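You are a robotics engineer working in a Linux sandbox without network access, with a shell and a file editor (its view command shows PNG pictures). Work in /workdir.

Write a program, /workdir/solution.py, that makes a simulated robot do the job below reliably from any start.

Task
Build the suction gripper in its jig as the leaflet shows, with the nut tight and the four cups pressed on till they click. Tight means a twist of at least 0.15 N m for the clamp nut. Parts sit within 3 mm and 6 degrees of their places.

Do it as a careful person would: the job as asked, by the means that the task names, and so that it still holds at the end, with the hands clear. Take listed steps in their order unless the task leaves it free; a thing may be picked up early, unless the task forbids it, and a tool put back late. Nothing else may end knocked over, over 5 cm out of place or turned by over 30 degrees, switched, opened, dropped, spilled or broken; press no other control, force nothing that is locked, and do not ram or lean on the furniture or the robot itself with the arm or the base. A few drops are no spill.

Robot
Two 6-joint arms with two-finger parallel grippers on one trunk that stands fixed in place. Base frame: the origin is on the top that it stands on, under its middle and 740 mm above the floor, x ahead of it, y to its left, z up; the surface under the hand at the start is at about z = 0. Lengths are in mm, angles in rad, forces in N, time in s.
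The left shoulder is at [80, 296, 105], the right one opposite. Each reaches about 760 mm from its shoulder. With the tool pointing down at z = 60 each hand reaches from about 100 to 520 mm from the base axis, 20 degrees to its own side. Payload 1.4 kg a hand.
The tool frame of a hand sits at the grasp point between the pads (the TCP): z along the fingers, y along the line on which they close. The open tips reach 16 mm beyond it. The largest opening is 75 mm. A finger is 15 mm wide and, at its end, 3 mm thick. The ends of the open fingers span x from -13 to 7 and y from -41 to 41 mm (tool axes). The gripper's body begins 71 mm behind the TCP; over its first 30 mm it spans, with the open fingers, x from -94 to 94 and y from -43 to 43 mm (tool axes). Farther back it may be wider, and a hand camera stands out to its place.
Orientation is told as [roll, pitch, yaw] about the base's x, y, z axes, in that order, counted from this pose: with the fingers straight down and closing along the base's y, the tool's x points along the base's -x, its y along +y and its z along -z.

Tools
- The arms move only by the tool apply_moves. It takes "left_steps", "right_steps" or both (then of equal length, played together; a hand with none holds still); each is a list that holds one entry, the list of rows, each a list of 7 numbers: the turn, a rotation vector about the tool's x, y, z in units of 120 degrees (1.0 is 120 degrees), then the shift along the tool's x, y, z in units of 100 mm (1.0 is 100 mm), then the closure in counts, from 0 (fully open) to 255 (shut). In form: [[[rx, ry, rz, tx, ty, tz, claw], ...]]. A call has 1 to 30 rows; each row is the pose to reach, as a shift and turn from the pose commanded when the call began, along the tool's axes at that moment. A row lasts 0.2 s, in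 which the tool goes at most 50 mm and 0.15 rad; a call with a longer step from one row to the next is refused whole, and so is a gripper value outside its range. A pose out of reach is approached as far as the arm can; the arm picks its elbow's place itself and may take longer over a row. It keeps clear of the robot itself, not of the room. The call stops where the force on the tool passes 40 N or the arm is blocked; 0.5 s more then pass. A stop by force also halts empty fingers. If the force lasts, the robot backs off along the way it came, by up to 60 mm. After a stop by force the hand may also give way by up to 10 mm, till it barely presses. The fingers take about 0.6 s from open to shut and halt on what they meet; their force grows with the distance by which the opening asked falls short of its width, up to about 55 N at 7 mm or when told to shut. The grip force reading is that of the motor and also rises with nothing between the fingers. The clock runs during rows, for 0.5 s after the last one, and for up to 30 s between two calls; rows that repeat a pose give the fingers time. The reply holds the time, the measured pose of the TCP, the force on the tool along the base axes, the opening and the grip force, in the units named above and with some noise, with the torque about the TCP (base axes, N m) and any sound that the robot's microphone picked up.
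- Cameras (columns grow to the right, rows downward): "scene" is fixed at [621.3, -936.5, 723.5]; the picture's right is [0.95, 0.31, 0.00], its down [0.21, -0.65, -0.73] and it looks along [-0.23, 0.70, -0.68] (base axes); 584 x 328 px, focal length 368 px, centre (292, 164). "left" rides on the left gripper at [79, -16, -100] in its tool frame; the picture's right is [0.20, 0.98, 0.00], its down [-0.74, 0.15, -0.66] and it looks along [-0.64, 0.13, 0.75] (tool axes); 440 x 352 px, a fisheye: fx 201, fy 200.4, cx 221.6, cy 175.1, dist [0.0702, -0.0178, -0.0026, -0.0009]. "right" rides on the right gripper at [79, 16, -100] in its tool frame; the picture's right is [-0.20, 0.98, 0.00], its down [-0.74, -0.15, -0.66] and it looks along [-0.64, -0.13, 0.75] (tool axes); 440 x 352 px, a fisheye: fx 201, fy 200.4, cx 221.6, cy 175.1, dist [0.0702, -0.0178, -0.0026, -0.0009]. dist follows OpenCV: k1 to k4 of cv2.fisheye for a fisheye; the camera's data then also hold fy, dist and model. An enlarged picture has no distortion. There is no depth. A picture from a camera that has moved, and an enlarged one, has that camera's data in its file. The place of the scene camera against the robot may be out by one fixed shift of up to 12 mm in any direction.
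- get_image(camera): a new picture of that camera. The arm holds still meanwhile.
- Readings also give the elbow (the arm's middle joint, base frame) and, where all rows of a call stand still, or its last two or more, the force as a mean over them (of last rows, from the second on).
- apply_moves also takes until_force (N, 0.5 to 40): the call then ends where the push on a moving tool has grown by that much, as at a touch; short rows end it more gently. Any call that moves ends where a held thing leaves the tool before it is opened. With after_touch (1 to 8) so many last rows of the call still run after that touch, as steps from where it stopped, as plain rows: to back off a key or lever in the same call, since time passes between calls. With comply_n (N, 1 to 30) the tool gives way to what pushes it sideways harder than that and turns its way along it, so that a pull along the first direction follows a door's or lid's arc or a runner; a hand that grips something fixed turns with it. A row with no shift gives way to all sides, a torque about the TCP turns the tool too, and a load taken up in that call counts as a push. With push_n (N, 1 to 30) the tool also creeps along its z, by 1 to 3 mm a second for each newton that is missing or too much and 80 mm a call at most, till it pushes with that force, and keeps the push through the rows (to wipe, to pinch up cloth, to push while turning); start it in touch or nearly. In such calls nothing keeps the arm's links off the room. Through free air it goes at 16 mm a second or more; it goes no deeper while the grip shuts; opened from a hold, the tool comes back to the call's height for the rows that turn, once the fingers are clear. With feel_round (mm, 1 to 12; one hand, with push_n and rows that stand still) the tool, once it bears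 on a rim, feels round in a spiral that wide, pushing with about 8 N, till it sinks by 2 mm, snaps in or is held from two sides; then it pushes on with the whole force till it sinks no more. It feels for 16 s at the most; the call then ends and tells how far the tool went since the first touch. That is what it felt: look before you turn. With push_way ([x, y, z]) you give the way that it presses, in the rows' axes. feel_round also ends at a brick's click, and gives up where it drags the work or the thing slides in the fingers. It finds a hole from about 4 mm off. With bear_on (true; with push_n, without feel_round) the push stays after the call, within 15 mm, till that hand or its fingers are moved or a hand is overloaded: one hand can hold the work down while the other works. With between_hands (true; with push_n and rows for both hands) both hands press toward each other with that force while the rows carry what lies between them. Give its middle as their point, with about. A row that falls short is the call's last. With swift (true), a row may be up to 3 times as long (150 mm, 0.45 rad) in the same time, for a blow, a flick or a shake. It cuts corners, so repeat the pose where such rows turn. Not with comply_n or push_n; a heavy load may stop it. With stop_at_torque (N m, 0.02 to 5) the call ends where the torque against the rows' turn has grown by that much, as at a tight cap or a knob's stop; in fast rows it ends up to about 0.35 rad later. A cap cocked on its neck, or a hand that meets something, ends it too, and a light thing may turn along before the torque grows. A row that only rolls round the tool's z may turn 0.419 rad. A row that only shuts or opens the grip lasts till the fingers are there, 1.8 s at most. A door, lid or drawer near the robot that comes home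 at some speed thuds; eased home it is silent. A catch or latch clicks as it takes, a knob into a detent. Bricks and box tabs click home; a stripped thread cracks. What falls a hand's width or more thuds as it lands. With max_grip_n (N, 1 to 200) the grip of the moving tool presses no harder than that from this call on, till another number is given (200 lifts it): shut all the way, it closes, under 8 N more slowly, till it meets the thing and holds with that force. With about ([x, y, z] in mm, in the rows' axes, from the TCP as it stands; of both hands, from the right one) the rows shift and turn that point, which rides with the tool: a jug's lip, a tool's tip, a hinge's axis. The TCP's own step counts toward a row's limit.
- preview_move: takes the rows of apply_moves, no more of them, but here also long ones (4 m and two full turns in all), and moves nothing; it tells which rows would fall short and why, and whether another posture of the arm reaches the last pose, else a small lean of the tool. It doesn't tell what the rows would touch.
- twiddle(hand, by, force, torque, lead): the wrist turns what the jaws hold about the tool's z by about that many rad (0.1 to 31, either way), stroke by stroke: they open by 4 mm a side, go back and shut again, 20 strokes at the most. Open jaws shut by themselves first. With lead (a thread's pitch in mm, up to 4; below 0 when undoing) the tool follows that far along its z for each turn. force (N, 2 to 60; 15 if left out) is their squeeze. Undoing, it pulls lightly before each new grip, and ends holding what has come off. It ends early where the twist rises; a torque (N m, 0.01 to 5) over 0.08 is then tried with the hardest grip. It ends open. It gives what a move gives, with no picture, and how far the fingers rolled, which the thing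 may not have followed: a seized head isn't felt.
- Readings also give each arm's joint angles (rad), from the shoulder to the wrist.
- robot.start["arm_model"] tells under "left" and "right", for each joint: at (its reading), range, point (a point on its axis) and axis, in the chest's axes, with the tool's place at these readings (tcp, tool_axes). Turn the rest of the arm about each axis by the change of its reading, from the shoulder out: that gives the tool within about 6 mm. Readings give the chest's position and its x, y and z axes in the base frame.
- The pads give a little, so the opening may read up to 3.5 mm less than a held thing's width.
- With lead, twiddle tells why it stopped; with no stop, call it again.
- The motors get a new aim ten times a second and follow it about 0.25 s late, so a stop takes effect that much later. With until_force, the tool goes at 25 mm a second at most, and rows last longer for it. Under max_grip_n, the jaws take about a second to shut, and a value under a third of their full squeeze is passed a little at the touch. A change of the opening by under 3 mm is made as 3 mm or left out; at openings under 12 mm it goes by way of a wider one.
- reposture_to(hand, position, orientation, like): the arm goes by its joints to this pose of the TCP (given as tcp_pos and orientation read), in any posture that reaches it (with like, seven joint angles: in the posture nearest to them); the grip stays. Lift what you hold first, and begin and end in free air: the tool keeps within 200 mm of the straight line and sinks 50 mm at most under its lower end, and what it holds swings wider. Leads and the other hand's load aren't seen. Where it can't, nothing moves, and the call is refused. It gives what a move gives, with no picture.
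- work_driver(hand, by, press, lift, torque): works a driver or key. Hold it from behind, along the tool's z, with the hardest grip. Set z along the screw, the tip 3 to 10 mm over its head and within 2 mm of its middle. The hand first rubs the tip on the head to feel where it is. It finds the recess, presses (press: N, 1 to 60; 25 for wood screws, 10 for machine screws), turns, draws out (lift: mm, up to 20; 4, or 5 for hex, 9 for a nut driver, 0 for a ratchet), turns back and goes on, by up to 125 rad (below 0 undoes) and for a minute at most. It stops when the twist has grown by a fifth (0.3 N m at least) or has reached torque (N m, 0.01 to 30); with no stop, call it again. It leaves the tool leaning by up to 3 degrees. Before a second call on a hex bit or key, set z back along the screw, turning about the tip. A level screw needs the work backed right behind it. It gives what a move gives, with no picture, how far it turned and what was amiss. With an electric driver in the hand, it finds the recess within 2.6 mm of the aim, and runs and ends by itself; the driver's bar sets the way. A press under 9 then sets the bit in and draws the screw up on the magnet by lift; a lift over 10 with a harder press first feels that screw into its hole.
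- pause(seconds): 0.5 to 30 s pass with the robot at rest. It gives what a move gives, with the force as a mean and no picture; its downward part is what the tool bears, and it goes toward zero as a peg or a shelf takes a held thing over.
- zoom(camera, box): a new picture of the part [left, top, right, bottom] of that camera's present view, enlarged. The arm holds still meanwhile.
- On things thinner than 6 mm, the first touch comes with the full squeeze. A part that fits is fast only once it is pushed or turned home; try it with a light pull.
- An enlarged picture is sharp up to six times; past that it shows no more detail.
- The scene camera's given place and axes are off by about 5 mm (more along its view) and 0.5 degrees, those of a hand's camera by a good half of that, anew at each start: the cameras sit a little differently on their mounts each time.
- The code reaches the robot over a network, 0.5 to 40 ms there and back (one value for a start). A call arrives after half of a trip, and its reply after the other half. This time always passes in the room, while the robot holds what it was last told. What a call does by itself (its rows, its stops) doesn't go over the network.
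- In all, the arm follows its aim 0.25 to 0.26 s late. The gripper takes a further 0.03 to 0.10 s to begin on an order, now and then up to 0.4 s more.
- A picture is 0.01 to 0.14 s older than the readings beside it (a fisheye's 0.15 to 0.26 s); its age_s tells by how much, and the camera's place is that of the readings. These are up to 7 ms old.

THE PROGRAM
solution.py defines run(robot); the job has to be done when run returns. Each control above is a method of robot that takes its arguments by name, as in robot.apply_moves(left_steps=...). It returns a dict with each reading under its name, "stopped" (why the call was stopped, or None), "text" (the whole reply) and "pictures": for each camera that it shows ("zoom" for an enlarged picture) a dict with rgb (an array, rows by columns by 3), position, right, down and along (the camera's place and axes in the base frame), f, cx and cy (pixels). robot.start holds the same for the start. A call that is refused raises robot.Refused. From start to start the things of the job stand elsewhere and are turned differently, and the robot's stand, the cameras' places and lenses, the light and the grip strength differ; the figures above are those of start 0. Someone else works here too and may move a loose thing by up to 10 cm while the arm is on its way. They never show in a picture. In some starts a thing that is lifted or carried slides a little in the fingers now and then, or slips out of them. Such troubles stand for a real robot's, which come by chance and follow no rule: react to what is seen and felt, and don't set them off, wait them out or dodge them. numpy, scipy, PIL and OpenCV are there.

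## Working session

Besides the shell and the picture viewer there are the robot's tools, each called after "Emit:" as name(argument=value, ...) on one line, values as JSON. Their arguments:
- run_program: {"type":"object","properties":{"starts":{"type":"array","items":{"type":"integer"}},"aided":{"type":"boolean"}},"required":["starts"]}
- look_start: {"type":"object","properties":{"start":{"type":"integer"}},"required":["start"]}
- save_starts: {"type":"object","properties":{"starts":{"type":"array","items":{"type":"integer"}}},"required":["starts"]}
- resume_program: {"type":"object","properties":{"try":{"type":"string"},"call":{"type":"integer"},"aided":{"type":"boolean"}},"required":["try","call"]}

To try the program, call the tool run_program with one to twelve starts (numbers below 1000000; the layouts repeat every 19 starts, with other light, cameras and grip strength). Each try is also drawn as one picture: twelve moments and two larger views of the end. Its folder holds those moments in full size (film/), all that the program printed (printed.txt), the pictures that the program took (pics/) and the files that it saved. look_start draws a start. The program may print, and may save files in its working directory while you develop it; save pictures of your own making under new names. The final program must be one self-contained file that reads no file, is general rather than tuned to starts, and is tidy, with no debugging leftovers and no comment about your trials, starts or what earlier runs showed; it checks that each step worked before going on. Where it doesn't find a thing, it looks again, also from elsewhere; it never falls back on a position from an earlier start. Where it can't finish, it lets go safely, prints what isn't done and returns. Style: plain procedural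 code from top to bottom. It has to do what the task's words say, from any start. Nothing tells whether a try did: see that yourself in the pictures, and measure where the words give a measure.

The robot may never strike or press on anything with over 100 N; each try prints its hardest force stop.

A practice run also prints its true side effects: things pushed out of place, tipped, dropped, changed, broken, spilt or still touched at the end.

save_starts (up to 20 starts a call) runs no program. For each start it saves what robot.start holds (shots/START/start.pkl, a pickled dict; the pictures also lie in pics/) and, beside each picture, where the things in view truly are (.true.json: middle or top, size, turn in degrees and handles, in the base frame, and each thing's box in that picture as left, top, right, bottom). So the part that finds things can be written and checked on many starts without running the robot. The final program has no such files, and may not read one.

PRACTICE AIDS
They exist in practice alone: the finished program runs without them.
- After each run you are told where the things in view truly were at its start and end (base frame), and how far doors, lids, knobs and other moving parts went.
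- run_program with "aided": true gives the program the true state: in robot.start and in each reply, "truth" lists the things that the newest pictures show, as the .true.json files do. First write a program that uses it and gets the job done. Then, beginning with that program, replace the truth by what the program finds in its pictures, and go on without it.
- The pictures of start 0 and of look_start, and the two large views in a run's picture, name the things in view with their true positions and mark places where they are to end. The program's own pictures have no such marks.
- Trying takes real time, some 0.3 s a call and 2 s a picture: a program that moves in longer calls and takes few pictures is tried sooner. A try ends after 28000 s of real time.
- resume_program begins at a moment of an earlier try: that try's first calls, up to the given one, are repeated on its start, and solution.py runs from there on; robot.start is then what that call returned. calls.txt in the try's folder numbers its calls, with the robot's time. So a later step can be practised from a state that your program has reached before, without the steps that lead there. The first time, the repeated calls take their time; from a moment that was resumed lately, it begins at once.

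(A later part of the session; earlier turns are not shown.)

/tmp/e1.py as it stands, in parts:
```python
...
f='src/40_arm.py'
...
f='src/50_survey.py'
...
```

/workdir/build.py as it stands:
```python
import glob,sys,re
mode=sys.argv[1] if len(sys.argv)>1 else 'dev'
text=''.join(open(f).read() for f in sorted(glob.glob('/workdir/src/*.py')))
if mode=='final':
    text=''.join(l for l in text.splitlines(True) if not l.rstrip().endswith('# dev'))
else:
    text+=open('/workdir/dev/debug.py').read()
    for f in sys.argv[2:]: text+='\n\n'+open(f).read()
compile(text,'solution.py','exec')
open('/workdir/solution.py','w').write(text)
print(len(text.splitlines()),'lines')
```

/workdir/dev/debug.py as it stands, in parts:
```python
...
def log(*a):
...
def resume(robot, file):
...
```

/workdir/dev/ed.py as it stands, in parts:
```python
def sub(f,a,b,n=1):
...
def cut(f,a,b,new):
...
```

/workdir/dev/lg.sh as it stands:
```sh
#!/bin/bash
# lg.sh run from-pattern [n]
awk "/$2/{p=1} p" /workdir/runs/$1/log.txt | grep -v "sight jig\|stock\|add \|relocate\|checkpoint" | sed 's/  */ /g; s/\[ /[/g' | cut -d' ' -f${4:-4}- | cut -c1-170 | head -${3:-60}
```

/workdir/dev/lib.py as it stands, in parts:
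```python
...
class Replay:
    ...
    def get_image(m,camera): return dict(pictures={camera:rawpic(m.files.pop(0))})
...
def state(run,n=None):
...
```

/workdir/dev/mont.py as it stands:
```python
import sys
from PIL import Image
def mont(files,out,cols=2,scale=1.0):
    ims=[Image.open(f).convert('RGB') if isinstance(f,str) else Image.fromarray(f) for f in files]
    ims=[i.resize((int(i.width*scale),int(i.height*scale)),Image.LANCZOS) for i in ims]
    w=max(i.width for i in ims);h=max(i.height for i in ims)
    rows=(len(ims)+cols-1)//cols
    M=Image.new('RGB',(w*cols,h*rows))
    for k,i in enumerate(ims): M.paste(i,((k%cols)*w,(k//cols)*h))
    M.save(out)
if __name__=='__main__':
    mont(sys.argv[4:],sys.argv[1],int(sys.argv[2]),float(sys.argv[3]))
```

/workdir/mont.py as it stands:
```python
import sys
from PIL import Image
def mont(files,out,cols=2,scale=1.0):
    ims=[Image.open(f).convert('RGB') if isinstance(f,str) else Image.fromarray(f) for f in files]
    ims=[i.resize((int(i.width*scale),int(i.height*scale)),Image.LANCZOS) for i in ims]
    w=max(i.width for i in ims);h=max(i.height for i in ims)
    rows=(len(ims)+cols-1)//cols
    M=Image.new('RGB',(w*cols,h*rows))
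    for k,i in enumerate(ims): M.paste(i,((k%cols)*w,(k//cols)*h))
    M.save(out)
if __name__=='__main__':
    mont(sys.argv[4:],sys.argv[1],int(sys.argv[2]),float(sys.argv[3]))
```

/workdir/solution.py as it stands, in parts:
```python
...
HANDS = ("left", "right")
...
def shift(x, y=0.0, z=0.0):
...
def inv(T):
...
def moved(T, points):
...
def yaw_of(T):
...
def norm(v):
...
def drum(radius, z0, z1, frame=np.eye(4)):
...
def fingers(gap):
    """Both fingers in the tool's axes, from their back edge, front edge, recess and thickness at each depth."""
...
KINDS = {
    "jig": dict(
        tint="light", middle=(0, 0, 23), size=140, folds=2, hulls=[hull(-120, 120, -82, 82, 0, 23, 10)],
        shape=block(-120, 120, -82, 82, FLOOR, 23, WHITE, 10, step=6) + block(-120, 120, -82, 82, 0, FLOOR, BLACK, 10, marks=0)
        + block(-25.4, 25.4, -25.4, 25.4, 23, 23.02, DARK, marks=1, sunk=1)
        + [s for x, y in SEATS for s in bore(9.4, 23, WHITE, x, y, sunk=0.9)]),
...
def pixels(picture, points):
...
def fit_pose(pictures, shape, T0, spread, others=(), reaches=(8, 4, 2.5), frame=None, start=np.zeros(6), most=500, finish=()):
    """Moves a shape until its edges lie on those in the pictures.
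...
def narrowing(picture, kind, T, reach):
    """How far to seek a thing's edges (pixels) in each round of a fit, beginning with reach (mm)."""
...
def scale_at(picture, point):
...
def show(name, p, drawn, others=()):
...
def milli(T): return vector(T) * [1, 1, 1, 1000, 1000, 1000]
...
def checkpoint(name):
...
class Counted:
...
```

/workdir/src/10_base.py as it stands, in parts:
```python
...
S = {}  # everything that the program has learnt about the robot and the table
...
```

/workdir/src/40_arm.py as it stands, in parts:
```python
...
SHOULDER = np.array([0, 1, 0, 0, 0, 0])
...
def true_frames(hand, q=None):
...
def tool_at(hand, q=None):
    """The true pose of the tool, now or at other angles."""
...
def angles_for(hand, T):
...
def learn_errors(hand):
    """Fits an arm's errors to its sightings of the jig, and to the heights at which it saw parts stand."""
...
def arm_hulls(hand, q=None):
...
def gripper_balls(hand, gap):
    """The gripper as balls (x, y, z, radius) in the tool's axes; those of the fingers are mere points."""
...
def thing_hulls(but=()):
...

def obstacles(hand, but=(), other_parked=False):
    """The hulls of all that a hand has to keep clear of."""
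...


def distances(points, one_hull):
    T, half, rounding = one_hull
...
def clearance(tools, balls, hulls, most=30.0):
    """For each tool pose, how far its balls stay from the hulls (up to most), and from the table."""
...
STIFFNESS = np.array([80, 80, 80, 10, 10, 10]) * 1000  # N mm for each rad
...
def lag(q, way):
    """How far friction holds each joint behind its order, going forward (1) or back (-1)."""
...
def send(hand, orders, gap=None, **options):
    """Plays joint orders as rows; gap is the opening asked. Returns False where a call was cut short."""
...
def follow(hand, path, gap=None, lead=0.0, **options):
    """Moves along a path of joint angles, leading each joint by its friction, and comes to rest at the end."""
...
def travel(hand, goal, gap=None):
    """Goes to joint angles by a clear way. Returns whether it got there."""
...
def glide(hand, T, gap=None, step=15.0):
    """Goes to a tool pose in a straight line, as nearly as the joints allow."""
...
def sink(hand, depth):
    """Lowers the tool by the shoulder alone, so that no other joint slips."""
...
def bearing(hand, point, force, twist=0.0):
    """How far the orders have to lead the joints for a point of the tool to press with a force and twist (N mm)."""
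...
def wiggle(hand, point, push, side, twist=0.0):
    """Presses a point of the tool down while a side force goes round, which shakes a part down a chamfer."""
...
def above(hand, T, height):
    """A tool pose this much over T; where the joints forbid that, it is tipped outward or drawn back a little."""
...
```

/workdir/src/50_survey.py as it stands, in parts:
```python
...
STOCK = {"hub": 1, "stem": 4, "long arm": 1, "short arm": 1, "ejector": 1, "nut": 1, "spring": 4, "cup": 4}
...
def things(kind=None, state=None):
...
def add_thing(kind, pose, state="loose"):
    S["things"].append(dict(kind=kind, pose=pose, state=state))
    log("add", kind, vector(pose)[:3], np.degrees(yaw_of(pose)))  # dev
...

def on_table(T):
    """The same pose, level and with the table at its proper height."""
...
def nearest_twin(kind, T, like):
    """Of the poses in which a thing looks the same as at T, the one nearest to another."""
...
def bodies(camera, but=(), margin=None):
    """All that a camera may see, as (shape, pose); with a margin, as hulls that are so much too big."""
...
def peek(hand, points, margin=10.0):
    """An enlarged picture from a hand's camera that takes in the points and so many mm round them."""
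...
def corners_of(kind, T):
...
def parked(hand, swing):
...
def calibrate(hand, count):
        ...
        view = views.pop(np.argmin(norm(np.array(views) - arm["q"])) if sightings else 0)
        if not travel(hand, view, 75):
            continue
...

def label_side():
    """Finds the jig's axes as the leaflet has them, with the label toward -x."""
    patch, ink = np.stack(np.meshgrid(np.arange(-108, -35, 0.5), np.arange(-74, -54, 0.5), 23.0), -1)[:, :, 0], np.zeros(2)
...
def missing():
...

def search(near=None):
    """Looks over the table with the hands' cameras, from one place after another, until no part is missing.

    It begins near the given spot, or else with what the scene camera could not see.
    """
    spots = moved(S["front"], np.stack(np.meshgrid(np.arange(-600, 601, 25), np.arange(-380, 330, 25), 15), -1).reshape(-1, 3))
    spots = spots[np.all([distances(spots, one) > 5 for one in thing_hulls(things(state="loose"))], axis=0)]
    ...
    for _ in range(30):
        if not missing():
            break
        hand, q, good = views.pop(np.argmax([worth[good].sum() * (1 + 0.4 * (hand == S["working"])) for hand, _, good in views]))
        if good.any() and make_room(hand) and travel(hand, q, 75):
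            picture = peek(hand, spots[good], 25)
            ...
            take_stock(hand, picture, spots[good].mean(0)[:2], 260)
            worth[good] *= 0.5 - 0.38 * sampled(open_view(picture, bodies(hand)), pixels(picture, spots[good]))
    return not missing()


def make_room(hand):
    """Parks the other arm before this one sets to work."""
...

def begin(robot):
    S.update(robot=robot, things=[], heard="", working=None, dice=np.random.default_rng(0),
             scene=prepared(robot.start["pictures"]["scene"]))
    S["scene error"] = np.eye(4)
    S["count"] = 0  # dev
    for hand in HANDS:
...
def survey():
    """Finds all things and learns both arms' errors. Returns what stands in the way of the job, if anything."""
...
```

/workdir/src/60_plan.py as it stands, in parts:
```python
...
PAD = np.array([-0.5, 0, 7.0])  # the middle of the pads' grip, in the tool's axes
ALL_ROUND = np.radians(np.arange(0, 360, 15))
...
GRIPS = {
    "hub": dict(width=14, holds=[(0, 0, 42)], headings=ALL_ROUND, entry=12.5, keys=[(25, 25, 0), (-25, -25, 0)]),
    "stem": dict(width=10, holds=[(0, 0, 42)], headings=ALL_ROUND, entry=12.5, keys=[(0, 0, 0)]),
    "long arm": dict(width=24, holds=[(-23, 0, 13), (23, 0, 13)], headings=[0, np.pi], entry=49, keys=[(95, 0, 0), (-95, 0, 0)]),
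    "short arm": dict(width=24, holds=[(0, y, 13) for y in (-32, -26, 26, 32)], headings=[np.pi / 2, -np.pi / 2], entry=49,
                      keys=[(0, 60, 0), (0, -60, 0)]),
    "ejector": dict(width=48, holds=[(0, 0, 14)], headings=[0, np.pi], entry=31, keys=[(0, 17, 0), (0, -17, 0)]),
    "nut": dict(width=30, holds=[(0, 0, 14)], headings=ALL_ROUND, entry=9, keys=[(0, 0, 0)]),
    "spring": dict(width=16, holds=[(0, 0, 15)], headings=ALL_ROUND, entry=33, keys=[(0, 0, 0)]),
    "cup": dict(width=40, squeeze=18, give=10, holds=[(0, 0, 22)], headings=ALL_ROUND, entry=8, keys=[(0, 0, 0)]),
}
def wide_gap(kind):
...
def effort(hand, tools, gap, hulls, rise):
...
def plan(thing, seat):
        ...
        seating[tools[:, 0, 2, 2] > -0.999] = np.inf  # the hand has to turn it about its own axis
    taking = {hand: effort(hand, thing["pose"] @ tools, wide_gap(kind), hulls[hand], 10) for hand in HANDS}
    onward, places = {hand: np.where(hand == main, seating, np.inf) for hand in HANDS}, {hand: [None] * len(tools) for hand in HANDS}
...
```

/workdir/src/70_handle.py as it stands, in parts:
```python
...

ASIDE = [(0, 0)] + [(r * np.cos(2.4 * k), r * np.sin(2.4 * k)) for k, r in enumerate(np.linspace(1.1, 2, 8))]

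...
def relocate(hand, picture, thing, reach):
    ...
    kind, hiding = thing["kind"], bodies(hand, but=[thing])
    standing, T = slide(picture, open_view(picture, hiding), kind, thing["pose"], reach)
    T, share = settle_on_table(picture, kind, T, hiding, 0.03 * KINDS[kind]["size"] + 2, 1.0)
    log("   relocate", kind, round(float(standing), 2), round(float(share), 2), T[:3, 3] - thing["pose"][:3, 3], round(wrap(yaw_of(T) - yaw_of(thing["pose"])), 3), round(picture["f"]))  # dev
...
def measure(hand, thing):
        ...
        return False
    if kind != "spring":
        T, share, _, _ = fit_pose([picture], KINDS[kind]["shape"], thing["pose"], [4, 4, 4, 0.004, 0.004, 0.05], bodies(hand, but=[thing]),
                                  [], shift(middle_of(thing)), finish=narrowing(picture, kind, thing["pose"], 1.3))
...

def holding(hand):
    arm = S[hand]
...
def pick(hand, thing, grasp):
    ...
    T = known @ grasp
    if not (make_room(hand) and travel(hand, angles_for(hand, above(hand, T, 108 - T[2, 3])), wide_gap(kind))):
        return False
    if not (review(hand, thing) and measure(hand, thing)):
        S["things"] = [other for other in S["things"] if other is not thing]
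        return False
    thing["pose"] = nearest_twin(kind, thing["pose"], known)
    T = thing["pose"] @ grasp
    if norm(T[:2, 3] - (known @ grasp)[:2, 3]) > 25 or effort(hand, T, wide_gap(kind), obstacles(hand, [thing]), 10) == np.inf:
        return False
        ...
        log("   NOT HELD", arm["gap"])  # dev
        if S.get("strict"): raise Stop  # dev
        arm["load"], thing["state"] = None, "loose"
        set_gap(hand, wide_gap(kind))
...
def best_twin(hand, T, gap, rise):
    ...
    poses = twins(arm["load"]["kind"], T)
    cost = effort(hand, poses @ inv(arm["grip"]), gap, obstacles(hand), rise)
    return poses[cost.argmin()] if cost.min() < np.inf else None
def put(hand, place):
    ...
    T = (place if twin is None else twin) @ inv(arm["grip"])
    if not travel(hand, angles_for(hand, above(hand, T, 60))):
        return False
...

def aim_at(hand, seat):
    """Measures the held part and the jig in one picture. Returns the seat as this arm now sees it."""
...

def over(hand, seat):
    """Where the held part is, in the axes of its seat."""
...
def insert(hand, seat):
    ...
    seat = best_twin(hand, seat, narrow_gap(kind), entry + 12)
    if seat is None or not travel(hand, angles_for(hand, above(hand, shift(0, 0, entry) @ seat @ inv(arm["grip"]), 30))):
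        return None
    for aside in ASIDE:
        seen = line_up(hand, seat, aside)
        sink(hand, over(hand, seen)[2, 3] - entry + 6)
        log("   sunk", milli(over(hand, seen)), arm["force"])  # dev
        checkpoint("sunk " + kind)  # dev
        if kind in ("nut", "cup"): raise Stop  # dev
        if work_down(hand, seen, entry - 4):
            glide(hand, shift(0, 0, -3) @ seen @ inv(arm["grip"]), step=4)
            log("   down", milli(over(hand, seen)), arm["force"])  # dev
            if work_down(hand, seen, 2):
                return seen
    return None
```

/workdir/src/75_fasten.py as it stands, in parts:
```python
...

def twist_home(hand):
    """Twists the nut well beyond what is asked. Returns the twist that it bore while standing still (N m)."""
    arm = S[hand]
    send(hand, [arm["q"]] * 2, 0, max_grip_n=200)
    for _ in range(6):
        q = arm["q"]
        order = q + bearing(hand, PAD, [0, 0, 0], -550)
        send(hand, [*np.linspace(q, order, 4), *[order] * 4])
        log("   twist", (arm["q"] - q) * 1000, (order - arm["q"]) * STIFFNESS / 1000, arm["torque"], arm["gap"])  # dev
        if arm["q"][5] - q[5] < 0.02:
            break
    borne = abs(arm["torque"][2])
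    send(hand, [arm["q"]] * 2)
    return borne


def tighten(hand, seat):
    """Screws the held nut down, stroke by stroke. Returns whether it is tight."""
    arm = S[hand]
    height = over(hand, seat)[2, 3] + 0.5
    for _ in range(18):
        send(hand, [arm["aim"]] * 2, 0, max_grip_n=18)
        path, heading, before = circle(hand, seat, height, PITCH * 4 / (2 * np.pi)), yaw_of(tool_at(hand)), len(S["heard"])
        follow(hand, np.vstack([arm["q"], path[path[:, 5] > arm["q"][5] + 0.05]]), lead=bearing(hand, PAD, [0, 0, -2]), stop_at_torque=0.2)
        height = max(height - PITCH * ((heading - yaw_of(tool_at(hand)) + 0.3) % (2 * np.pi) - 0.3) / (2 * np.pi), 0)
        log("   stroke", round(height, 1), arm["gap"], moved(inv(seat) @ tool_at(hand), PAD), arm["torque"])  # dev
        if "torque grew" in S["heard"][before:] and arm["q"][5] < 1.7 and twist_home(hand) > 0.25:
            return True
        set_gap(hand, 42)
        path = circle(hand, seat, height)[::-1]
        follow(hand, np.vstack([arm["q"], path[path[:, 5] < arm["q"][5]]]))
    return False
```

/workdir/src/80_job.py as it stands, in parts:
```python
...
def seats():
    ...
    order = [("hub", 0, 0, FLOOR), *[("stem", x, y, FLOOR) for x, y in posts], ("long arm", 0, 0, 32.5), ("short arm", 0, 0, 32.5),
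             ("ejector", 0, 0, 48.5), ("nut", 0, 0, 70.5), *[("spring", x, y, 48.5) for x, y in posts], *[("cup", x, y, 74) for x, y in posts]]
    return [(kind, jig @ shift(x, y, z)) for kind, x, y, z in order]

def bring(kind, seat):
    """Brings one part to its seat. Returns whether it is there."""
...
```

```bash
cd /workdir && for r in 028 029 030; do echo == $r; dev/lg.sh ${r}_start7 "." 200 3 | tail -32 | cut -c1-150; done; sed -n '/^def run/,$p' runs/030_start7/solution.py
```

```text
== 028
588 #301 plan nut [499.47 -457.51] right cost 2.4 tilt 0 to None
591 #304 measure nut 0.94 [0.26 0.54 1.05] z 1.45
604 #309 settle [3.1, 2.1, 1.2] [0.86 4.95 -3.19 1.65 3.02 3.44]
605 #310 closed 28.7 [1.12 -0.97 1.89 7.09 -0.87 -0.07] [1.63 0. 2.13 0. -1.22 0.08]
614 #314 loose 0.88 [-1.38 0.08 -1.28 -3.73 -16.47 -1.6 ]
614 #314 in hand 0.88 [-1.38 0.08 -1.28 -3.73 -16.47 -1.6 ] 890
614 #314 jig 0.83 206 [0.23 0.58 -0.05 0.03 -0.59 -4.85] [0.09 0.07 0.17]
614 #314 miss 0.94
622 #317 settle [1.5, 0.9, 0.4] [1.29 0.46 -3.82 6.01 1.88 1.51]
622 #318 loose 0.92 [0.24 0.02 -0.21 -1.85 -1.59 -0.47]
622 #318 in hand 0.91 [0.06 -0.01 0. -0.04 -0.18 -0.01] 891
622 #318 jig 0.75 177 [0.18 0.88 -0.38 -0.2 0.26 -5.8 ] [0.09 0.07 0.16]
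622 #318 miss 0.29
622 #318 hover [-0.3 -0.34 11.77 -10.48 6.35 1.05] [1.3 -1. -1. ]
624 #319 sunk [-0.46 0.9 8.32 3.06 0.88 -0.1 ] [-3.2 -1.2 0.7]
624 #320 loose 0.92 [0.17 -0.01 -0.13 -0.68 -12.87 0.02]
624 #320 in hand 0.88 [0.08 -0.03 -0.01 0.01 -0.69 -0.01] 891
624 #320 jig 0.75 169 [0.56 0.32 -0.98 -0.79 2.2 -2.99] [0.08 0.06 0.14]
629 #321 wig [-0.31 0.64 7.72 -1.78 3.7 3136.8 ] [-3.8 -1.2 4.7]
629 #322 loose 0.92 [0.21 0.01 -0.18 -0.72 -13.82 0.16]
629 #322 in hand 0.86 [0.09 -0.03 -0.01 0.01 -0.78 -0.01] 891
629 #322 jig 0.77 171 [0.9 1.08 -1.1 -1.41 1.87 -1.78] [0.07 0.06 0.14]
694 #323 t: 694.5 None fingers rolled: 2.583 strokes: 5
694 #323 [3.96 0.6 -26.68 -46.22 24.9 451.65] 75.0 [0.2 1.4 2.9] [-0.07 -0.08 0.01] [0.19 0.16 1.89 1.12 -0. 2.05]
742 #325 t: 741.7 the arm has no room for the strokes fingers rolled: 0.052 strokes: 3 stopped: the arm has no room for the strokes
742 #325 [7.11 -2.43 -24.88 -61.74 57.94 428.34] 59.6 [-5.8 -0.1 -0.4] [-0.03 -0.14 -0.03] [0.17 0.18 1.86 1.17 -0.01 2.05]
794 #327 t: 794.1 the arm has no room for the strokes fingers rolled: 0.052 strokes: 3 stopped: the arm has no room for the strokes
794 #327 [9.07 -4.4 -25.27 -61.51 58.2 421.4 ] 59.5 [5.8 1. 4. ] [-0.13 0.07 0.05] [0.16 0.18 1.86 1.16 -0.01 2.05]
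== 029
54 #323 RESYNC None [-1549.76 -716.96 157.37 280.23 140.37 785.63]
67 #327 stroke 0 True 0.0 2.95 [-26.2 -385.25 125.28] [-3.72 -2.36 18.14] [0.7 -0.7 -0.1] [0.04 0. 0.1 ] 14
76 #331 truth [[501.0, -444.0, 9.0]] [53.0] 7.467082067696449
89 #334 stroke 1 True 0.8 3.72 [-0.63 0.61 20.75] [-2.3 -1.95 17.01] [1.4 -1.3 0. ] [0.03 0. 0.06] 12
110 #340 stroke 2 True 0.2 3.72 [-0.19 0.36 19.96] [-1.93 -1.04 15.41] [1.4 -1. -0.1] [0.06 -0.01 0.08] 10
132 #346 stroke 3 True 0.6 3.71 [-0.86 -0.52 20.16] [-1.78 -1.71 14.65] [1. -1.4 -1.3] [0.01 0. 0.08] 12
141 #350 truth [[501.0, -444.0, 9.0]] [53.0] 5.217082067696449
153 #353 stroke 4 True 0.0 3.72 [-0.22 1. 19.14] [-2.43 -1.52 14.41] [0.5 0.5 0. ] [-0.05 0.01 0.09] 14
174 #359 stroke 5 True 0.0 3.72 [-0.32 1.07 18.18] [-2.12 -1.93 12.91] [-0.2 -0.3 0.7] [-0.03 0. 0.06] 12
196 #365 stroke 6 True 0.0 3.72 [0.7 0.23 17.46] [-2.88 -1.55 12.42] [0.4 -0.8 0. ] [0.02 0. 0.06] 12
204 #369 truth [[501.0, -444.0, 9.0]] [53.0] 2.967082067696449
218 #372 stroke 7 True 0.7 3.72 [-0.13 0.92 16.04] [-2.88 -0.56 12.1 ] [2.7 -0.3 1.6] [0.03 0.02 0.12] 10
239 #378 stroke 8 True 0.0 3.72 [-1.09 -0.17 15.96] [-1.47 -0.14 11.22] [3. 0. 1.4] [-0.03 0.04 0.05] 10
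260 #384 stroke 9 True 1.0 3.72 [0.37 0.46 15.24] [-1.31 -0.41 10.12] [1.9 -0.3 1. ] [-0.04 0. 0.03] 11
269 #388 truth [[501.0, -444.0, 9.0]] [53.0] 0.7170820676964489
282 #391 stroke 10 True 0.0 3.72 [-0.62 0.04 14.23] [-2.38 -1.34 10.21] [1.3 0.6 0.6] [0. 0.01 0.05] 11
303 #397 stroke 11 True 0.0 3.72 [0.1 -0.21 13.24] [-1.94 -1.32 9.62] [1.6 -1.3 0.8] [-0.01 0. 0.1 ] 9
324 #403 stroke 12 True 0.0 3.72 [-0.01 -0.05 12.24] [-2.13 -1.96 7.23] [1. -1.3 -0.4] [0.02 0.01 0.06] 8
333 #407 truth [[501.0, -444.0, 9.0]] [53.0] -1.5329179323035511
346 #410 stroke 13 True 0.0 3.72 [-0.08 0.29 11.55] [-2.47 -1.56 7.24] [1. -0.9 -0.3] [0. 0.03 0.07] 10
367 #416 stroke 14 True 0.0 3.72 [0.55 0.94 11.23] [-2.81 -1.96 6.81] [0.8 -0.8 0.6] [0.03 0.01 0.09] 10
388 #422 stroke 15 True 0.7 3.72 [0.73 0.72 10.92] [-2.04 -1.71 5.51] [0.9 0.2 -1.1] [-0.06 -0.02 0.05] 13
397 #426 truth [[501.0, -444.0, 9.0]] [53.0] -3.782917932303551
409 #429 stroke 16 True 0.0 3.72 [-0.86 0.75 9.33] [-1.52 -0.92 4.64] [1.8 -0.3 0.3] [0.01 0.02 0.07] 12
430 #435 stroke 17 True 0.7 3.72 [0.08 0.18 8.45] [-1.96 -0.23 4.6 ] [3.1 -0.1 0.7] [-0.06 -0.01 0.09] 7
== 030
633 #323 HEARD stopped in row 14 (right hand): the held thing left the tool; the commanded pose is now the measured one
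643 #326 stroke 0 True 0.0 3.6 [-14.38 11.43 21.36] [9.49 13.92 21.54] [3.4 0. 0.4] [0.01 -0.09 0.09] -17
652 #330 truth [[364.0, -201.0, 87.0]] [96.0] 7.467082067696449
665 #333 stroke 1 True 28.9 3.72 [3.8 -0.03 22.64] [-1.86 2.9 21.66] [2.2 1. 1. ] [-0.13 -0.05 0.11] -7
688 #339 stroke 2 True 27.5 3.72 [3.59 0.07 22. ] [-0.51 1.52 21.07] [0.2 0.4 1.4] [-0.12 -0.02 0.15] -6
709 #345 stroke 3 True 27.6 3.71 [3.31 0.16 20.92] [-0.15 1.71 20.17] [2.6 0.8 2.3] [-0.13 -0.05 0.07] -5
718 #349 truth [[364.0, -202.0, 84.0]] [150.0] 5.217082067696449
731 #352 stroke 4 True 27.6 3.71 [3.32 0.06 20.33] [-0.46 1.4 19.59] [0.5 1.1 1.8] [-0.09 -0.01 0.11] -5
753 #358 stroke 5 True 27.7 3.71 [3.95 0.01 19.96] [-0.39 1.36 18.89] [-0.3 0.4 0.1] [-0.06 -0.08 0.13] -6
775 #364 stroke 6 True 27.5 3.71 [4.46 -0.18 19.11] [-0.14 2.04 18.08] [1.5 1.7 2.5] [-0.13 0. 0.09] -5
784 #368 truth [[364.0, -202.0, 82.0]] [-165.0] 2.967082067696449
797 #371 stroke 7 True 27.7 3.71 [3.49 0.35 18.06] [-0.09 1.2 17. ] [0.1 0.5 0.4] [-0.11 -0.06 0.13] -4
819 #377 stroke 8 True 27.5 3.72 [3.7 -0.25 17.53] [0.14 1.56 16.89] [3.2 1.7 3.5] [-0.2 0.14 0.11] -6
841 #383 stroke 9 True 27.5 3.71 [3.58 0.16 17.02] [-0.21 1.92 16.1 ] [3.9 1.1 2.1] [-0.15 -0.03 0.07] -6
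850 #387 truth [[364.0, -202.0, 80.0]] [-120.0] 0.7170820676964489
856 #389 HEARD stopped in row 9 (right hand): the torque grew by the amount asked; the commanded pose is now the measured one
856 #389 stroke 10 False 27.5 0.86 [3.67 -0.14 15.5 ] [2.07 -1.57 15.09] [1.2 0.6 1.1] [-0.01 -0.06 -0.11] 0
860 #392 truth [[364.0, -202.0, 79.0]] [-168.0] -0.03291793230355111
def run(robot):
    resume(robot, "/workdir/runs/028_start7/state_0322.pkl")
    hand = "right"; arm = S[hand]; seat = seats()[8][1]
    z = over(hand, seat)[2, 3] + 0.5; nut = arm["load"]
    back = circle(hand, seat, (z, z))[::-1]
    follow(hand, np.vstack([arm["q"], back[back[:, 5] < arm["q"][5]]]))
    for k in range(18):
        path = circle(hand, seat, (z, z - 0.75))
        send(hand, [arm["aim"]] * 2, 0, max_grip_n=18)
        a = moved(inv(seat) @ tool_at(hand), PAD); q0 = arm["q"]; g = arm["gap"]
        ok = follow(hand, np.vstack([arm["q"], path[1:]]), lead=bearing(hand, PAD, [0, 0, -2]), stop_at_torque=0.2)
        log("stroke", k, ok, g, round(arm["q"][5] - q0[5], 2), a, moved(inv(seat) @ tool_at(hand), PAD), arm["force"], arm["torque"], round(1000 * (arm["aim"] - arm["q"])[5]))
        z -= 0.75
        set_gap(hand, 42); arm["load"] = None
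        if not ok: checkpoint("stopped")
        back = circle(hand, seat, (z, z))[::-1]
        follow(hand, np.vstack([arm["q"], back[back[:, 5] < arm["q"][5]]]))
        if k % 3 == 0 or not ok:
            p = peek(hand, corners_of("nut", seat), 24); hid = bodies(hand, but=[nut])
            show("tw", p, [(KINDS["nut"]["shape"], shift(0, 0, z) @ seat)], hid)
            log("truth", [t["centre"] for t in S.get("truth", []) if "nut" in t["name"]], [t["yaw"] for t in S.get("truth", []) if "nut" in t["name"]], z)
        if not ok: break
```

```bash
cd /workdir && cat > dev/t_b.py <<'E'
def run(robot):
    resume(robot, "/workdir/runs/030_start7/state_0390.pkl")
    hand = "right"; arm = S[hand]; seat = seats()[8][1]
    set_gap(hand, 0)
    def twist(t):
        q = arm["q"]
        order = q + bearing(hand, PAD, [0, 0, 0], -t)
        send(hand, [*np.linspace(q, order, 3), *[order] * 4])
        log("   twist", t, (arm["q"] - q) * 1000, (order - arm["q"]) * STIFFNESS / 1000 / 1000, arm["force"], arm["torque"], arm["gap"])
    def yaw():
        send(hand, [arm["q"]] * 2)
        peek(hand, corners_of("nut", seat), 24)
        log("truth", [t["yaw"] for t in S.get("truth", []) if "nut" in t["name"]])
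    yaw()
    for t in (400, 600, 600): twist(t)
    yaw()
    for t in (200, 300, 400, 500, 600, 680):
        twist(-t); yaw()
    for t in (600, 600, 600, 680, 680): twist(t)
    yaw()
    for t in (900, 1200, 1600):
        q = arm["q"]
        order = q + bearing(hand, PAD, [0, 0, 0], -t)
        send(hand, [*np.linspace(q, order, 3), *[order] * 4, q + 0.5 * (order - q)])
        log("hard", t, (arm["q"] - q) * 1000); yaw()
E
python3 build.py dev dev/t_b.py
```

```text
1828 lines
```

Emit:
resume_program(try="030_start7", call=390, aided=true)

```text
start 7: the program ran to its end; ended at 904 s after 42 calls; force stops 0; side effects: sg nut is still touched; picture: runs/034_start7/film.png
truly, at the start (base frame, mm): square hub middle [265.0, 3.0, 35.0], turned -138.0 degrees; long arm middle [347.0, 30.0, 8.0], turned -44.0 degrees; short arm middle [583.0, -200.0, 11.0], turned -114.0 degrees; vacuum ejector middle [470.0, -363.0, 11.0], turned -35.0 degrees; cup stem middle [183.0, -180.0, 36.0], turned -143.0 degrees; coil spring middle [199.0, 152.0, 12.0], turned -23.0 degrees; cup stem middle [351.0, 83.0, 36.0], turned -66.0 degrees; cup stem middle [213.0, 73.0, 36.0], turned 90.0 degrees; coil spring middle [72.0, 132.0, 12.0], turned 66.0 degrees; cup stem middle [83.0, 20.0, 36.0], turned 157.0 degrees; clamp nut middle [501.0, -444.0, 9.0], turned 53.0 degrees; suction cup middle [415.0, -405.0, 16.0], turned 143.0 degrees; suction cup middle [610.0, -370.0, 16.0], turned 116.0 degrees; suction cup middle [461.0, -89.0, 16.0], turned -165.0 degrees; suction cup middle [553.0, -286.0, 16.0], turned -46.0 degrees; assembly jig middle [364.0, -202.0, 12.0], turned -45.0 degrees
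truly, at the end (base frame, mm): square hub middle [364.0, -202.0, 45.0], turned -136.0 degrees; long arm middle [364.0, -201.0, 40.0], turned 135.0 degrees; short arm middle [364.0, -202.0, 43.0], turned -45.0 degrees; vacuum ejector middle [367.0, -205.0, 59.0], turned -45.0 degrees; cup stem middle [431.0, -269.0, 46.0], turned -160.0 degrees; coil spring middle [199.0, 152.0, 12.0], turned -23.0 degrees; cup stem middle [322.0, -244.0, 46.0], turned -101.0 degrees; coil spring middle [137.0, 74.0, 12.0], turned -7.0 degrees; cup stem middle [297.0, -134.0, 46.0], turned 57.0 degrees; coil spring middle [72.0, 132.0, 12.0], turned 66.0 degrees; cup stem middle [407.0, -159.0, 46.0], turned -173.0 degrees; coil spring middle [89.0, -96.0, 12.0], turned -141.0 degrees; clamp nut middle [364.0, -202.0, 80.0], turned -172.0 degrees; suction cup middle [415.0, -405.0, 16.0], turned 143.0 degrees; suction cup middle [610.0, -370.0, 16.0], turned 116.0 degrees; suction cup middle [461.0, -89.0, 16.0], turned -165.0 degrees
```

```bash
cd /workdir && dev/lg.sh 034_start7 "." 70 3
```

```text
860 #393 truth [-168.0]
862 #394 twist 400 [-1.22 -0.65 0.82 -1.72 0.96 5.83] [-0. 0. -0. 0. -0. 0.] [3.6 1.3 2.5] [-0.08 0.05 0.13] 27.1
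864 #395 twist 600 [-1.85 -0.07 0.8 -0.32 -0.04 3.16] [-0. 0. -0. 0. 0. 0.] [0.2 0.4 0.3] [-0.02 -0.1 0.35] 27.1
866 #396 twist 600 [0.55 0.36 -0.13 0.71 1.47 0.49] [-0. -0. 0. -0. -0. 0.] [0. 0.2 0.4] [-0.05 -0.08 0.33] 27.1
866 #398 truth [-168.0]
868 #399 twist -200 [4.02 0.23 -1.45 2.58 1.04 -14.03] [-0. -0. 0. -0. -0. -0.] [-0.4 -0.1 1. ] [0.07 -0.19 -0.12] 27.1
869 #401 truth [-167.0]
871 #402 twist -300 [1.38 -0.13 -0.21 1.6 -0.97 -8.69] [0. 0. 0. -0. 0. -0.] [0.7 0.7 0.4] [-0.03 -0.29 -0.27] 27.1
872 #404 truth [-167.0]
874 #405 twist -400 [0.31 -0.52 0.35 0.08 -2.08 -8.42] [0. 0. -0. -0. 0. -0.] [4. 1.4 2.9] [-0.03 -0.24 -0.38] 27.1
875 #407 truth [-166.0]
877 #408 twist -500 [1.43 0.23 1.67 0.67 0.71 -14.45] [0. -0. -0. -0. -0. -0.] [2. 0.8 2.2] [0.05 -0.29 -0.36] 27.1
878 #410 truth [-166.0]
880 #411 twist -600 [1.68 -0.04 0.06 3.53 -1.74 -31.29] [0. 0. -0. -0. 0. -0.] [1.7 2.4 2. ] [0.02 -0.37 -0.35] 27.1
881 #413 truth [-164.0]
883 #414 twist -680 [3.99 1.21 -1.57 6.18 1.36 -42.04] [0. -0. 0. -0. -0. -0.] [0.4 0.9 1.8] [0.05 -0.35 -0.31] 27.1
884 #416 truth [-162.0]
886 #417 twist 600 [-4.27 -2.39 2.54 -4. -0.29 23.62] [-0. 0. -0. 0. -0. 0.] [3.3 1.7 1.2] [-0.04 -0.1 0.12] 27.1
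888 #418 twist 600 [-0.55 0.42 -0.51 -0.17 2.25 13.47] [-0. -0. 0. 0. -0. 0.] [3.5 0.4 0.7] [-0.07 -0.07 0.21] 27.1
890 #419 twist 600 [-0.75 0.01 0.21 -0.59 -0.7 2.41] [-0. -0. -0. 0. 0. 0.] [4.3 1.7 0.9] [0. -0.06 0.34] 27.1
892 #420 twist 680 [0.21 0.77 -0.02 -0.29 0.84 9.18] [-0. -0. 0. 0. -0. 0.] [0.5 0.3 0.2] [-0.06 -0.13 0.32] 27.1
894 #421 twist 680 [-0.58 -1.08 1.19 -2.05 0.11 9.5 ] [-0. 0. -0. 0. -0. 0.] [-0.1 0.4 -0.1] [-0.05 -0.07 0.33] 27.1
895 #423 truth [-165.0]
897 #424 hard 900 [-1.51 -1.01 1.67 -1.97 1.01 23.3 ]
898 #426 truth [-166.0]
900 #427 hard 1200 [-3.5 -0.63 0.52 -4.09 0.69 42.45]
901 #429 truth [-168.0]
903 #430 hard 1600 [-5.95 0.16 -0.76 -7.81 2.28 77.2 ]
904 #432 truth [-172.0]
```

```bash
cd /workdir && cat > /tmp/a.py <<'E'
exec(open('/workdir/dev/lib.py').read())
state('031_start7',469)
for t in S['things']: print(t['kind'],t['state'],t['pose'][:3,3].round(), end='; ')
print()
print(S['left']['q'],S['right']['q'])
b=gripper_balls('right',40); T=tool_at('right')
for i,h in enumerate(arm_hulls('left')): print(i,round(clearance(T[None],b,[h],300.)[0][0]),end=' ')
F=true_frames('right'); print([f[:3,3].round().tolist() for f in F]); print([f[:3,3].round().tolist() for f in true_frames('left')])
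E
python3 /tmp/a.py; grep -n "#44[89]\|#45[0-3]" runs/031_start7/log.txt | cut -c1-150
```

```text
mast fixed [0. 0. 0.]; jig fixed [ 365. -212.    0.]; leaflet fixed [584.  27.   0.]; wall fixed [662. 105.   0.]; tray fixed [ 723. -427.    0.]; stem built [ 407. -170.   10.]; stem built [ 322. -254.   10.]; stem built [ 431. -280.   10.]; stem built [ 298. -144.   10.]; long arm built [ 365. -212.   32.]; short arm built [ 365. -212.   32.]; nut built [ 365. -212.   70.]; cup loose [ 609. -383.    0.]; cup loose [ 462. -101.    0.]; cup loose [ 553. -299.    1.]; cup loose [ 414. -415.    2.]; ejector built [ 365. -212.   48.]; spring loose [ 75. 125.  -1.]; spring loose [204. 144.  -2.]; spring loose [141.  67.  -5.]; spring built [ 431. -280.   48.]; hub built [ 365. -212.   10.]; 
[ 1.5  -0.45  1.9   1.45  0.    0.  ] [ 1.42  0.39  1.19  1.31 -0.05 -0.05]
0 120 1 181 2 38 3 19 4 79 5 259 6 269 7 251 8 267 9 167 [[67.0, -289.0, 98.0], [80.0, -188.0, 342.0], [119.0, 54.0, 401.0], [123.0, 71.0, 329.0], [123.0, 71.0, 329.0], [116.0, 68.0, 159.0]]
[[64.0, 308.0, 102.0], [52.0, 191.0, 338.0], [70.0, 427.0, 428.0], [72.0, 445.0, 356.0], [72.0, 445.0, 356.0], [73.0, 443.0, 190.0]]
56: 441  985 #449    relocate spring 0.41 1.0 [ 0.55  1.34 -1.66] -0.766 213
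57: 441  985 #449    relocate spring 0.42 0.62 [-1.84  0.54  0.53] -1.188 213
58: 443  985 #450    relocate spring 0.4 1.47 [ 0.48  0.27 -1.02] 0.131 1289
59: 443  985 #450 plan spring [142.6   68.96] right cost 2.1 tilt 0 to None
60: 445  988 #452    relocate spring 0.4 0.79 [-1.1  -2.1  -0.96] -1.004 223
61: 445  988 #452    relocate spring 0.4 0.73 [-1.16 -1.87 -0.52] 0.457 223
62: 446  988 #452    relocate spring 0.33 0.99 [-0.62 -2.4  -1.03] -0.752 223
63: 448  988 #453    relocate spring 0.4 1.17 [-0.14 -0.23  0.04] 0.245 1332
64: 450  988 #453 plan spring [141.36  66.63] left cost inf tilt 0 to [124.39   4.94]
65: 450  988 #453 plan spring [ 75.44 125.15] right cost 2.7 tilt 24 to None
```

```bash
cd /workdir && cat > /tmp/e.py <<'E'
exec(open('/workdir/dev/ed.py').read())
# --- the other arm
cut('src/40_arm.py','def obstacles(','def distances(','''def other_of(hand):
    return HANDS[1 - HANDS.index(hand)]


def obstacles(hand, but=(), other_parked=False):
    """The hulls of all that a hand has to keep clear of; the other arm may be taken as parked out of the way."""
    other = arm_hulls(other_of(hand))
    links = [drum(90, 60, 460, other[0][0] @ shift(0, 0, -75))] if other_parked else [(T, half + 15, r + 15) for T, half, r in other[2:]]
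    return thing_hulls(but) + other[:2] + links + arm_hulls(hand)[:2]


''')
cut('src/50_survey.py','def make_room(','def begin(','''def make_room(hand, goal=None):
    """Parks the other arm before this one sets to work, on the side away from the angles that it goes to."""
    other, S["working"] = other_of(hand), hand
    if goal is not None:
        tools, balls = tool_at(hand, goal)[None], gripper_balls(hand, 75)
        rests = [S[other]["rest"]] + [parked(other, swing) for swing in (1.5, 0.9, 0.3, 2.2)]
        S[other]["rest"] = max(rests, key=lambda q: clearance(tools, balls, arm_hulls(other, q)[2:], 110.0)[0][0])
    return norm(S[other]["q"] - S[other]["rest"]) < 0.2 or travel(other, S[other]["rest"], 75)


def go_to(hand, goal, gap=None):
    return not np.isnan(goal).any() and make_room(hand, goal) and travel(hand, goal, gap)


''')
sub('src/50_survey.py','if good.any() and make_room(hand) and travel(hand, q, 75):','if good.any() and go_to(hand, q, 75):')
sub('src/50_survey.py','        if not travel(hand, view, 75):','        if not go_to(hand, view, 75):')
sub('src/70_handle.py','''    if not (make_room(hand) and travel(hand, angles_for(hand, above(hand, T, 108 - T[2, 3])), wide_gap(kind))):''','''    if not go_to(hand, angles_for(hand, above(hand, T, 108 - T[2, 3])), wide_gap(kind)):''')
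sub('src/70_handle.py','    if not travel(hand, angles_for(hand, above(hand, T, 60))):','    if not go_to(hand, angles_for(hand, above(hand, T, 60))):')
sub('src/70_handle.py','if seat is None or not travel(hand, angles_for','if seat is None or not go_to(hand, angles_for')
sub('src/70_handle.py','cost = effort(hand, poses @ inv(arm["grip"]), gap, obstacles(hand), rise)','cost = effort(hand, poses @ inv(arm["grip"]), gap, obstacles(hand, other_parked=True), rise)')
# --- no drift of height
sub('src/70_handle.py','kind, thing["pose"], reach)\n    T, share','kind, on_table(thing["pose"]), reach)\n    T, share')
sub('src/60_plan.py','taking = {hand: effort(hand, thing["pose"] @ tools, wide_gap(kind), hulls[hand], 10) for hand in HANDS}',
 '''taking = {hand: effort(hand, on_table(thing["pose"]) @ tools, wide_gap(kind), hulls[hand], 10)
              + thing["failures"].count(hand) * S["dice"].uniform(0.5, 3, tools.shape[:2]) for hand in HANDS}''')
sub('src/50_survey.py','dict(kind=kind, pose=pose, state=state)','dict(kind=kind, pose=pose, state=state, failures=[])')
sub('src/70_handle.py','or effort(hand, T, wide_gap(kind), obstacles(hand, [thing]), 10) == np.inf:','or effort(hand, on_table(thing["pose"]) @ grasp, wide_gap(kind), obstacles(hand, [thing]), 10) == np.inf:')
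cut('src/70_handle.py','    if kind != "spring":\n        T, share, _, _ = fit_pose([picture], KINDS','def holding','''    rough = KINDS[kind].get("rough", 0) > 0
    T, share, _, _ = fit_pose([picture], KINDS[kind]["shape"], on_table(thing["pose"]) if rough else thing["pose"],
                              [4, 4, 0.7 if rough else 4, 0.004, 0.004, 0.05], bodies(hand, but=[thing]), [], shift(middle_of(thing)),
                              finish=narrowing(picture, kind, thing["pose"], 1.6 if rough else 1.3))
    log("   measure", kind, round(float(share), 2), T[:3, 3] - thing["pose"][:3, 3], "z", round(T[2, 3], 2))  # dev
    show("measure " + kind, picture, [(KINDS[kind]["shape"], T)], bodies(hand, but=[thing]))  # dev
    if share > 0.6:
        seen = inv(picture["pose"]) @ T
        if not rough:
            arm["levels"].append([*arm["q"], *seen[:3, 3]])
            learn_errors(hand)
        T = tool_at(hand) @ arm["lens"] @ seen
        thing["pose"] = shift(0, 0, np.clip(T[2, 3], -3, 3)) @ on_table(T)
    return True


''')
sub('src/70_handle.py','    rough = KINDS[kind].get("rough", 0) > 0\n','    rough = kind == "spring"\n')
sub('src/70_handle.py','''        S["things"] = [other for other in S["things"] if other is not thing]
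        return False''','''        forget(thing)
        return False''')
sub('src/50_survey.py','def on_table(T):','''def forget(thing):
    """Strikes off a part that is not where it was thought to be; the next search begins there."""
    S["things"] = [other for other in S["things"] if other is not thing]
    S["lost at"] = thing["pose"][:3, 3]
    log("FORGET", thing["kind"], thing["pose"][:3, 3])  # dev


def on_table(T):''')
sub('src/50_survey.py','def search(near=None):','def search(kinds):')
sub('src/50_survey.py','''until no part is missing.

    It begins near the given spot, or else with what the scene camera could not see.
    """
''','''until no part of these kinds is missing.

    It begins near where a part was lost, or else with what the scene camera could not see.
    """
    near, S["lost at"] = S["lost at"], None
''')
sub('src/50_survey.py','        if not missing():\n            break\n        hand, q, good','        if not set(missing()) & set(kinds):\n            break\n        hand, q, good')
sub('src/50_survey.py','''pixels(picture, spots[good]))
    return not missing()''','''pixels(picture, spots[good]))''')
sub('src/50_survey.py','    label_side()\n    search()','    label_side()\n    search(STOCK)')
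sub('src/50_survey.py','    S["scene error"] = np.eye(4)\n','    S["scene error"], S["lost at"] = np.eye(4), None\n')
sub('src/60_plan.py','headings=ALL_ROUND, entry=8, ','headings=ALL_ROUND, entry=9, ')
sub('src/60_plan.py','give=10','give=12')
sub('src/80_job.py','x, y, 74)','x, y, 72.5)')
cut('src/70_handle.py','def aim_at(','def over(','''def seat_in(hand, picture, seat, but=()):
    """Measures the jig, with what is built in it, in a picture. Returns the seat as this arm now sees it."""
    jig, px = S["jig"]["pose"], scale_at(picture, seat[:3, 3])
    hiding = bodies(hand, but=[S["jig"], *[thing for thing in things(state="built") if thing["kind"] != "spring"]])
    seen, share, count, doubt = fit_pose([picture], built_shape(), jig, [2, 2, 0.7, 0.003, 0.003, 0.006], hiding,
                                         [max(3 * px, 5), max(1.5 * px, 4)], shift(seat[:3, 3]), finish=[max(px, 3), 2.5])
    log("   jig", round(float(share), 2), count, milli(inv(shift(seat[:3, 3])) @ seen @ inv(jig) @ shift(seat[:3, 3])), np.sqrt(np.diag(doubt))[:3])  # dev
    S["seen"] = seen  # dev
    return seen @ inv(jig) @ seat if share > 0.4 and count > 15 else seat


def aim_at(hand, seat):
    """Measures the held part and the jig in one picture. Returns the seat as this arm now sees it."""
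    arm, kind = S[hand], S[hand]["load"]["kind"]
    picture = peek(hand, np.vstack([corners_of(kind, tool_at(hand) @ arm["grip"]), moved(seat, GRIPS[kind]["keys"])]), 14)
    check_grip(hand, picture)
    seen = seat_in(hand, picture, seat)
    show("aim " + kind, picture, [(built_shape(), S["seen"]), (KINDS[kind]["shape"], tool_at(hand) @ arm["grip"])], [(fingers(arm["gap"]), tool_at(hand))])  # dev
    return seen


def inspect(hand, thing):
    """Looks at a part that has been let go in its seat. Returns whether it sits there."""
    kind, seat = thing["kind"], thing["pose"]
    picture = peek(hand, corners_of(kind, seat), 22)
    thing["state"] = "placed"
    seen = seat_in(hand, picture, seat)
    hiding = [(shape, T if T is S[hand].get("tool") else T) for shape, T in bodies(hand, but=[thing])]
    T, share, count, _ = fit_pose([picture], KINDS[kind]["shape"], seen, [0.6, 0.6, 2, 0.01, 0.01, 0.02], hiding, [],
                                  finish=narrowing(picture, kind, seen, 2))
    log("   inspect", kind, round(float(share), 2), count, milli(inv(seen) @ T))  # dev
    show("inspect " + kind, picture, [(KINDS[kind]["shape"], T)], hiding)  # dev
    thing["state"] = "built"
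    return share > 0.45 and norm((inv(seen) @ T)[:3, 3]) < 2.5


''')
sub('src/70_handle.py','''    hiding = [(shape, T if T is S[hand].get("tool") else T) for shape, T in bodies(hand, but=[thing])]''','''    hiding = bodies(hand, but=[thing])''')
sub('src/70_handle.py','def seat_in(hand, picture, seat, but=()):','def seat_in(hand, picture, seat):')
cut('src/70_handle.py','    for aside in ASIDE:','','''    for aside in ASIDE:
        if not holding(hand):
            break
        seen = line_up(hand, seat, aside)
        sink(hand, over(hand, seen)[2, 3] - entry + 6)
        log("   sunk", milli(over(hand, seen)), arm["force"])  # dev
        checkpoint("sunk " + kind)  # dev
        if kind == "nut":
            wiggle(hand, arm["grip"][:3, 3], 2.5, 1.3, 150)
            log("   wiggled", milli(over(hand, seen)), arm["force"])  # dev
            if abs(over(hand, seen)[2, 3] - THREAD) < 2:
                return seen
        elif work_down(hand, seen, entry - 4):
            glide(hand, shift(0, 0, -3) @ seen @ inv(arm["grip"]), step=4)
            log("   down", milli(over(hand, seen)), arm["force"])  # dev
            if work_down(hand, seen, 3.5 if kind == "cup" else 2) and holding(hand):
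                return seen
    return None
''')
sub('src/70_handle.py','np.linspace(1.1, 2, 8))]','np.linspace(1.1, 2, 5))]\nTHREAD = 7.5  # how far the nut has to be screwed down')
cut('src/75_fasten.py','def twist_home','','''def twist_home(hand):
    """Twists the nut with over twice what is asked. Returns whether it stands still under that."""
    arm = S[hand]
    set_gap(hand, 0)
    for _ in range(14):
        q = arm["q"]
        order = q + bearing(hand, PAD, [0, 0, 0], -620)
        send(hand, [*np.linspace(q, order, 3), *[order] * 4])
        log("   twist", (arm["q"] - q) * 1000, arm["torque"], arm["gap"])  # dev
        tight = abs(arm["q"][5] - q[5]) < 0.012 and abs(arm["torque"][2]) > 0.2 and holding(hand)
        if tight or arm["q"][5] > 1.9:
            break
    send(hand, [arm["q"]] * 2)
    return tight


def tighten(hand, seat):
    """Screws the held nut down, stroke by stroke. Returns whether it is tight."""
    arm, height, snug = S[hand], THREAD, False
    for _ in range(20):
        if snug and twist_home(hand):
            return True
        set_gap(hand, 0, 18)
        if not holding(hand):
            return False
        path, heading, before = circle(hand, seat, height + 0.5, PITCH * 4 / (2 * np.pi)), yaw_of(tool_at(hand)), len(S["heard"])
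        follow(hand, np.vstack([arm["q"], path[path[:, 5] > arm["q"][5] + 0.05]]), lead=bearing(hand, PAD, [0, 0, -2]), stop_at_torque=0.2)
        height = max(height - PITCH * ((heading - yaw_of(tool_at(hand)) + 0.3) % (2 * np.pi) - 0.3) / (2 * np.pi), 0)
        snug = "torque grew" in S["heard"][before:] or height == 0
        log("   stroke", round(height, 1), snug, arm["gap"], moved(inv(seat) @ tool_at(hand), PAD), arm["torque"])  # dev
        if not snug or arm["q"][5] > 1.3:
            set_gap(hand, 42)
            path = circle(hand, seat, height + 0.5)[::-1]
            follow(hand, np.vstack([arm["q"], path[path[:, 5] < arm["q"][5]]]))
    return False


def press_home(hand, since):
    """Pushes the held cup down, harder each time. Returns whether it has clicked."""
    arm = S[hand]
    for push in (19, 26, 32, 36):
        q = arm["q"]
        down = q + lag(q, SHOULDER) + bearing(hand, arm["grip"][:3, 3], [0, 0, -push])
        send(hand, [*np.linspace(q, down, 4)[1:], down, down, *np.linspace(down, q, 3)[1:], q])
        if re.search("snap|click", S["heard"][since:]):
            return True
    return False
''')
cut('src/80_job.py','def bring(','','''def fit_in(hand, seat):
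    """Seats the held part, makes it fast if it needs that, and lets go. Returns whether it sits there."""
    arm, thing, since = S[hand], S[hand]["load"], len(S["heard"])
    seen = insert(hand, seat)
    if seen is None or (thing["kind"] == "nut" and not tighten(hand, seen)) or (thing["kind"] == "cup" and not press_home(hand, since)):
        return False
    let_go(hand, "built", nearest_twin(thing["kind"], seat, seen))
    if not inspect(hand, thing): log("INSPECT FAILED")  # dev
    return True


def unload(hand):
    """Frees a hand after a step that failed: it sets its part down, or strikes it off if that has been dropped."""
    arm, thing = S[hand], S[hand]["load"]
    log("UNLOAD", thing["kind"], arm["gap"])  # dev
    checkpoint("unload")  # dev
    rise(hand, max(110 - tool_at(hand)[2, 3], GRIPS[thing["kind"]]["entry"] + 15))
    for place in resting_places(thing, 6)[0]:
        if not holding(hand) or put(hand, place):
            break
    if arm["load"] and not holding(hand):
        thing["pose"], arm["load"] = tool_at(hand), None
        forget(thing)
        set_gap(hand, 75)
        if S.get("strict"): raise Stop  # dev


def bring(kind, seat):
    """Brings one part to its seat. Returns whether it is there."""
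    for _ in range(10):
        if not things(kind, "loose"):
            search([kind])
        loose = sorted(things(kind, "loose"), key=lambda thing: norm(thing["pose"][:2, 3] - S[S["main"]]["base"][:2]))
        thing, step = next(((thing, step) for thing in loose for step in [plan(thing, seat)] if step), (None, None))
        if step is None:
            return False
        hand, grasp, place = step
        if not pick(hand, thing, grasp):
            thing["failures"].append(hand)
            continue
        checkpoint("held " + kind)  # dev
        if place is not None:
            put(hand, place)
        elif fit_in(hand, seat):
            return True
        if S[hand]["load"]:
            unload(hand)
    return False
''')
sub('src/70_handle.py','''    if not go_to(hand, angles_for(hand, above(hand, T, 60))):
        return False
''','''    if twin is None or not go_to(hand, angles_for(hand, above(hand, T, 60))):
        return False
''')
sub('src/70_handle.py','''        if S.get("strict"): raise Stop  # dev\n''','')
E
python3 /tmp/e.py
cat > dev/t_a.py <<'E'
def run(robot):
    begin(Counted(robot))
    S["strict"] = 1
    print(survey(), missing())
    try:
        for n, (kind, seat) in enumerate(seats()):
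            checkpoint("before %d %s" % (n, kind))
            if not bring(kind, seat):
                print("failed", n, kind); break
        else: print("ALL DONE")
    except Stop: print("stopped", n, kind)
    checkpoint("end")
    for hand in HANDS:
        if not S[hand]["load"]: travel(hand, S[hand]["rest"], 75)
    S["robot"].get_image(camera="scene")
E
python3 build.py dev dev/t_a.py; python3 -m pyflakes solution.py 2>/dev/null | head
```

```text
1910 lines
```

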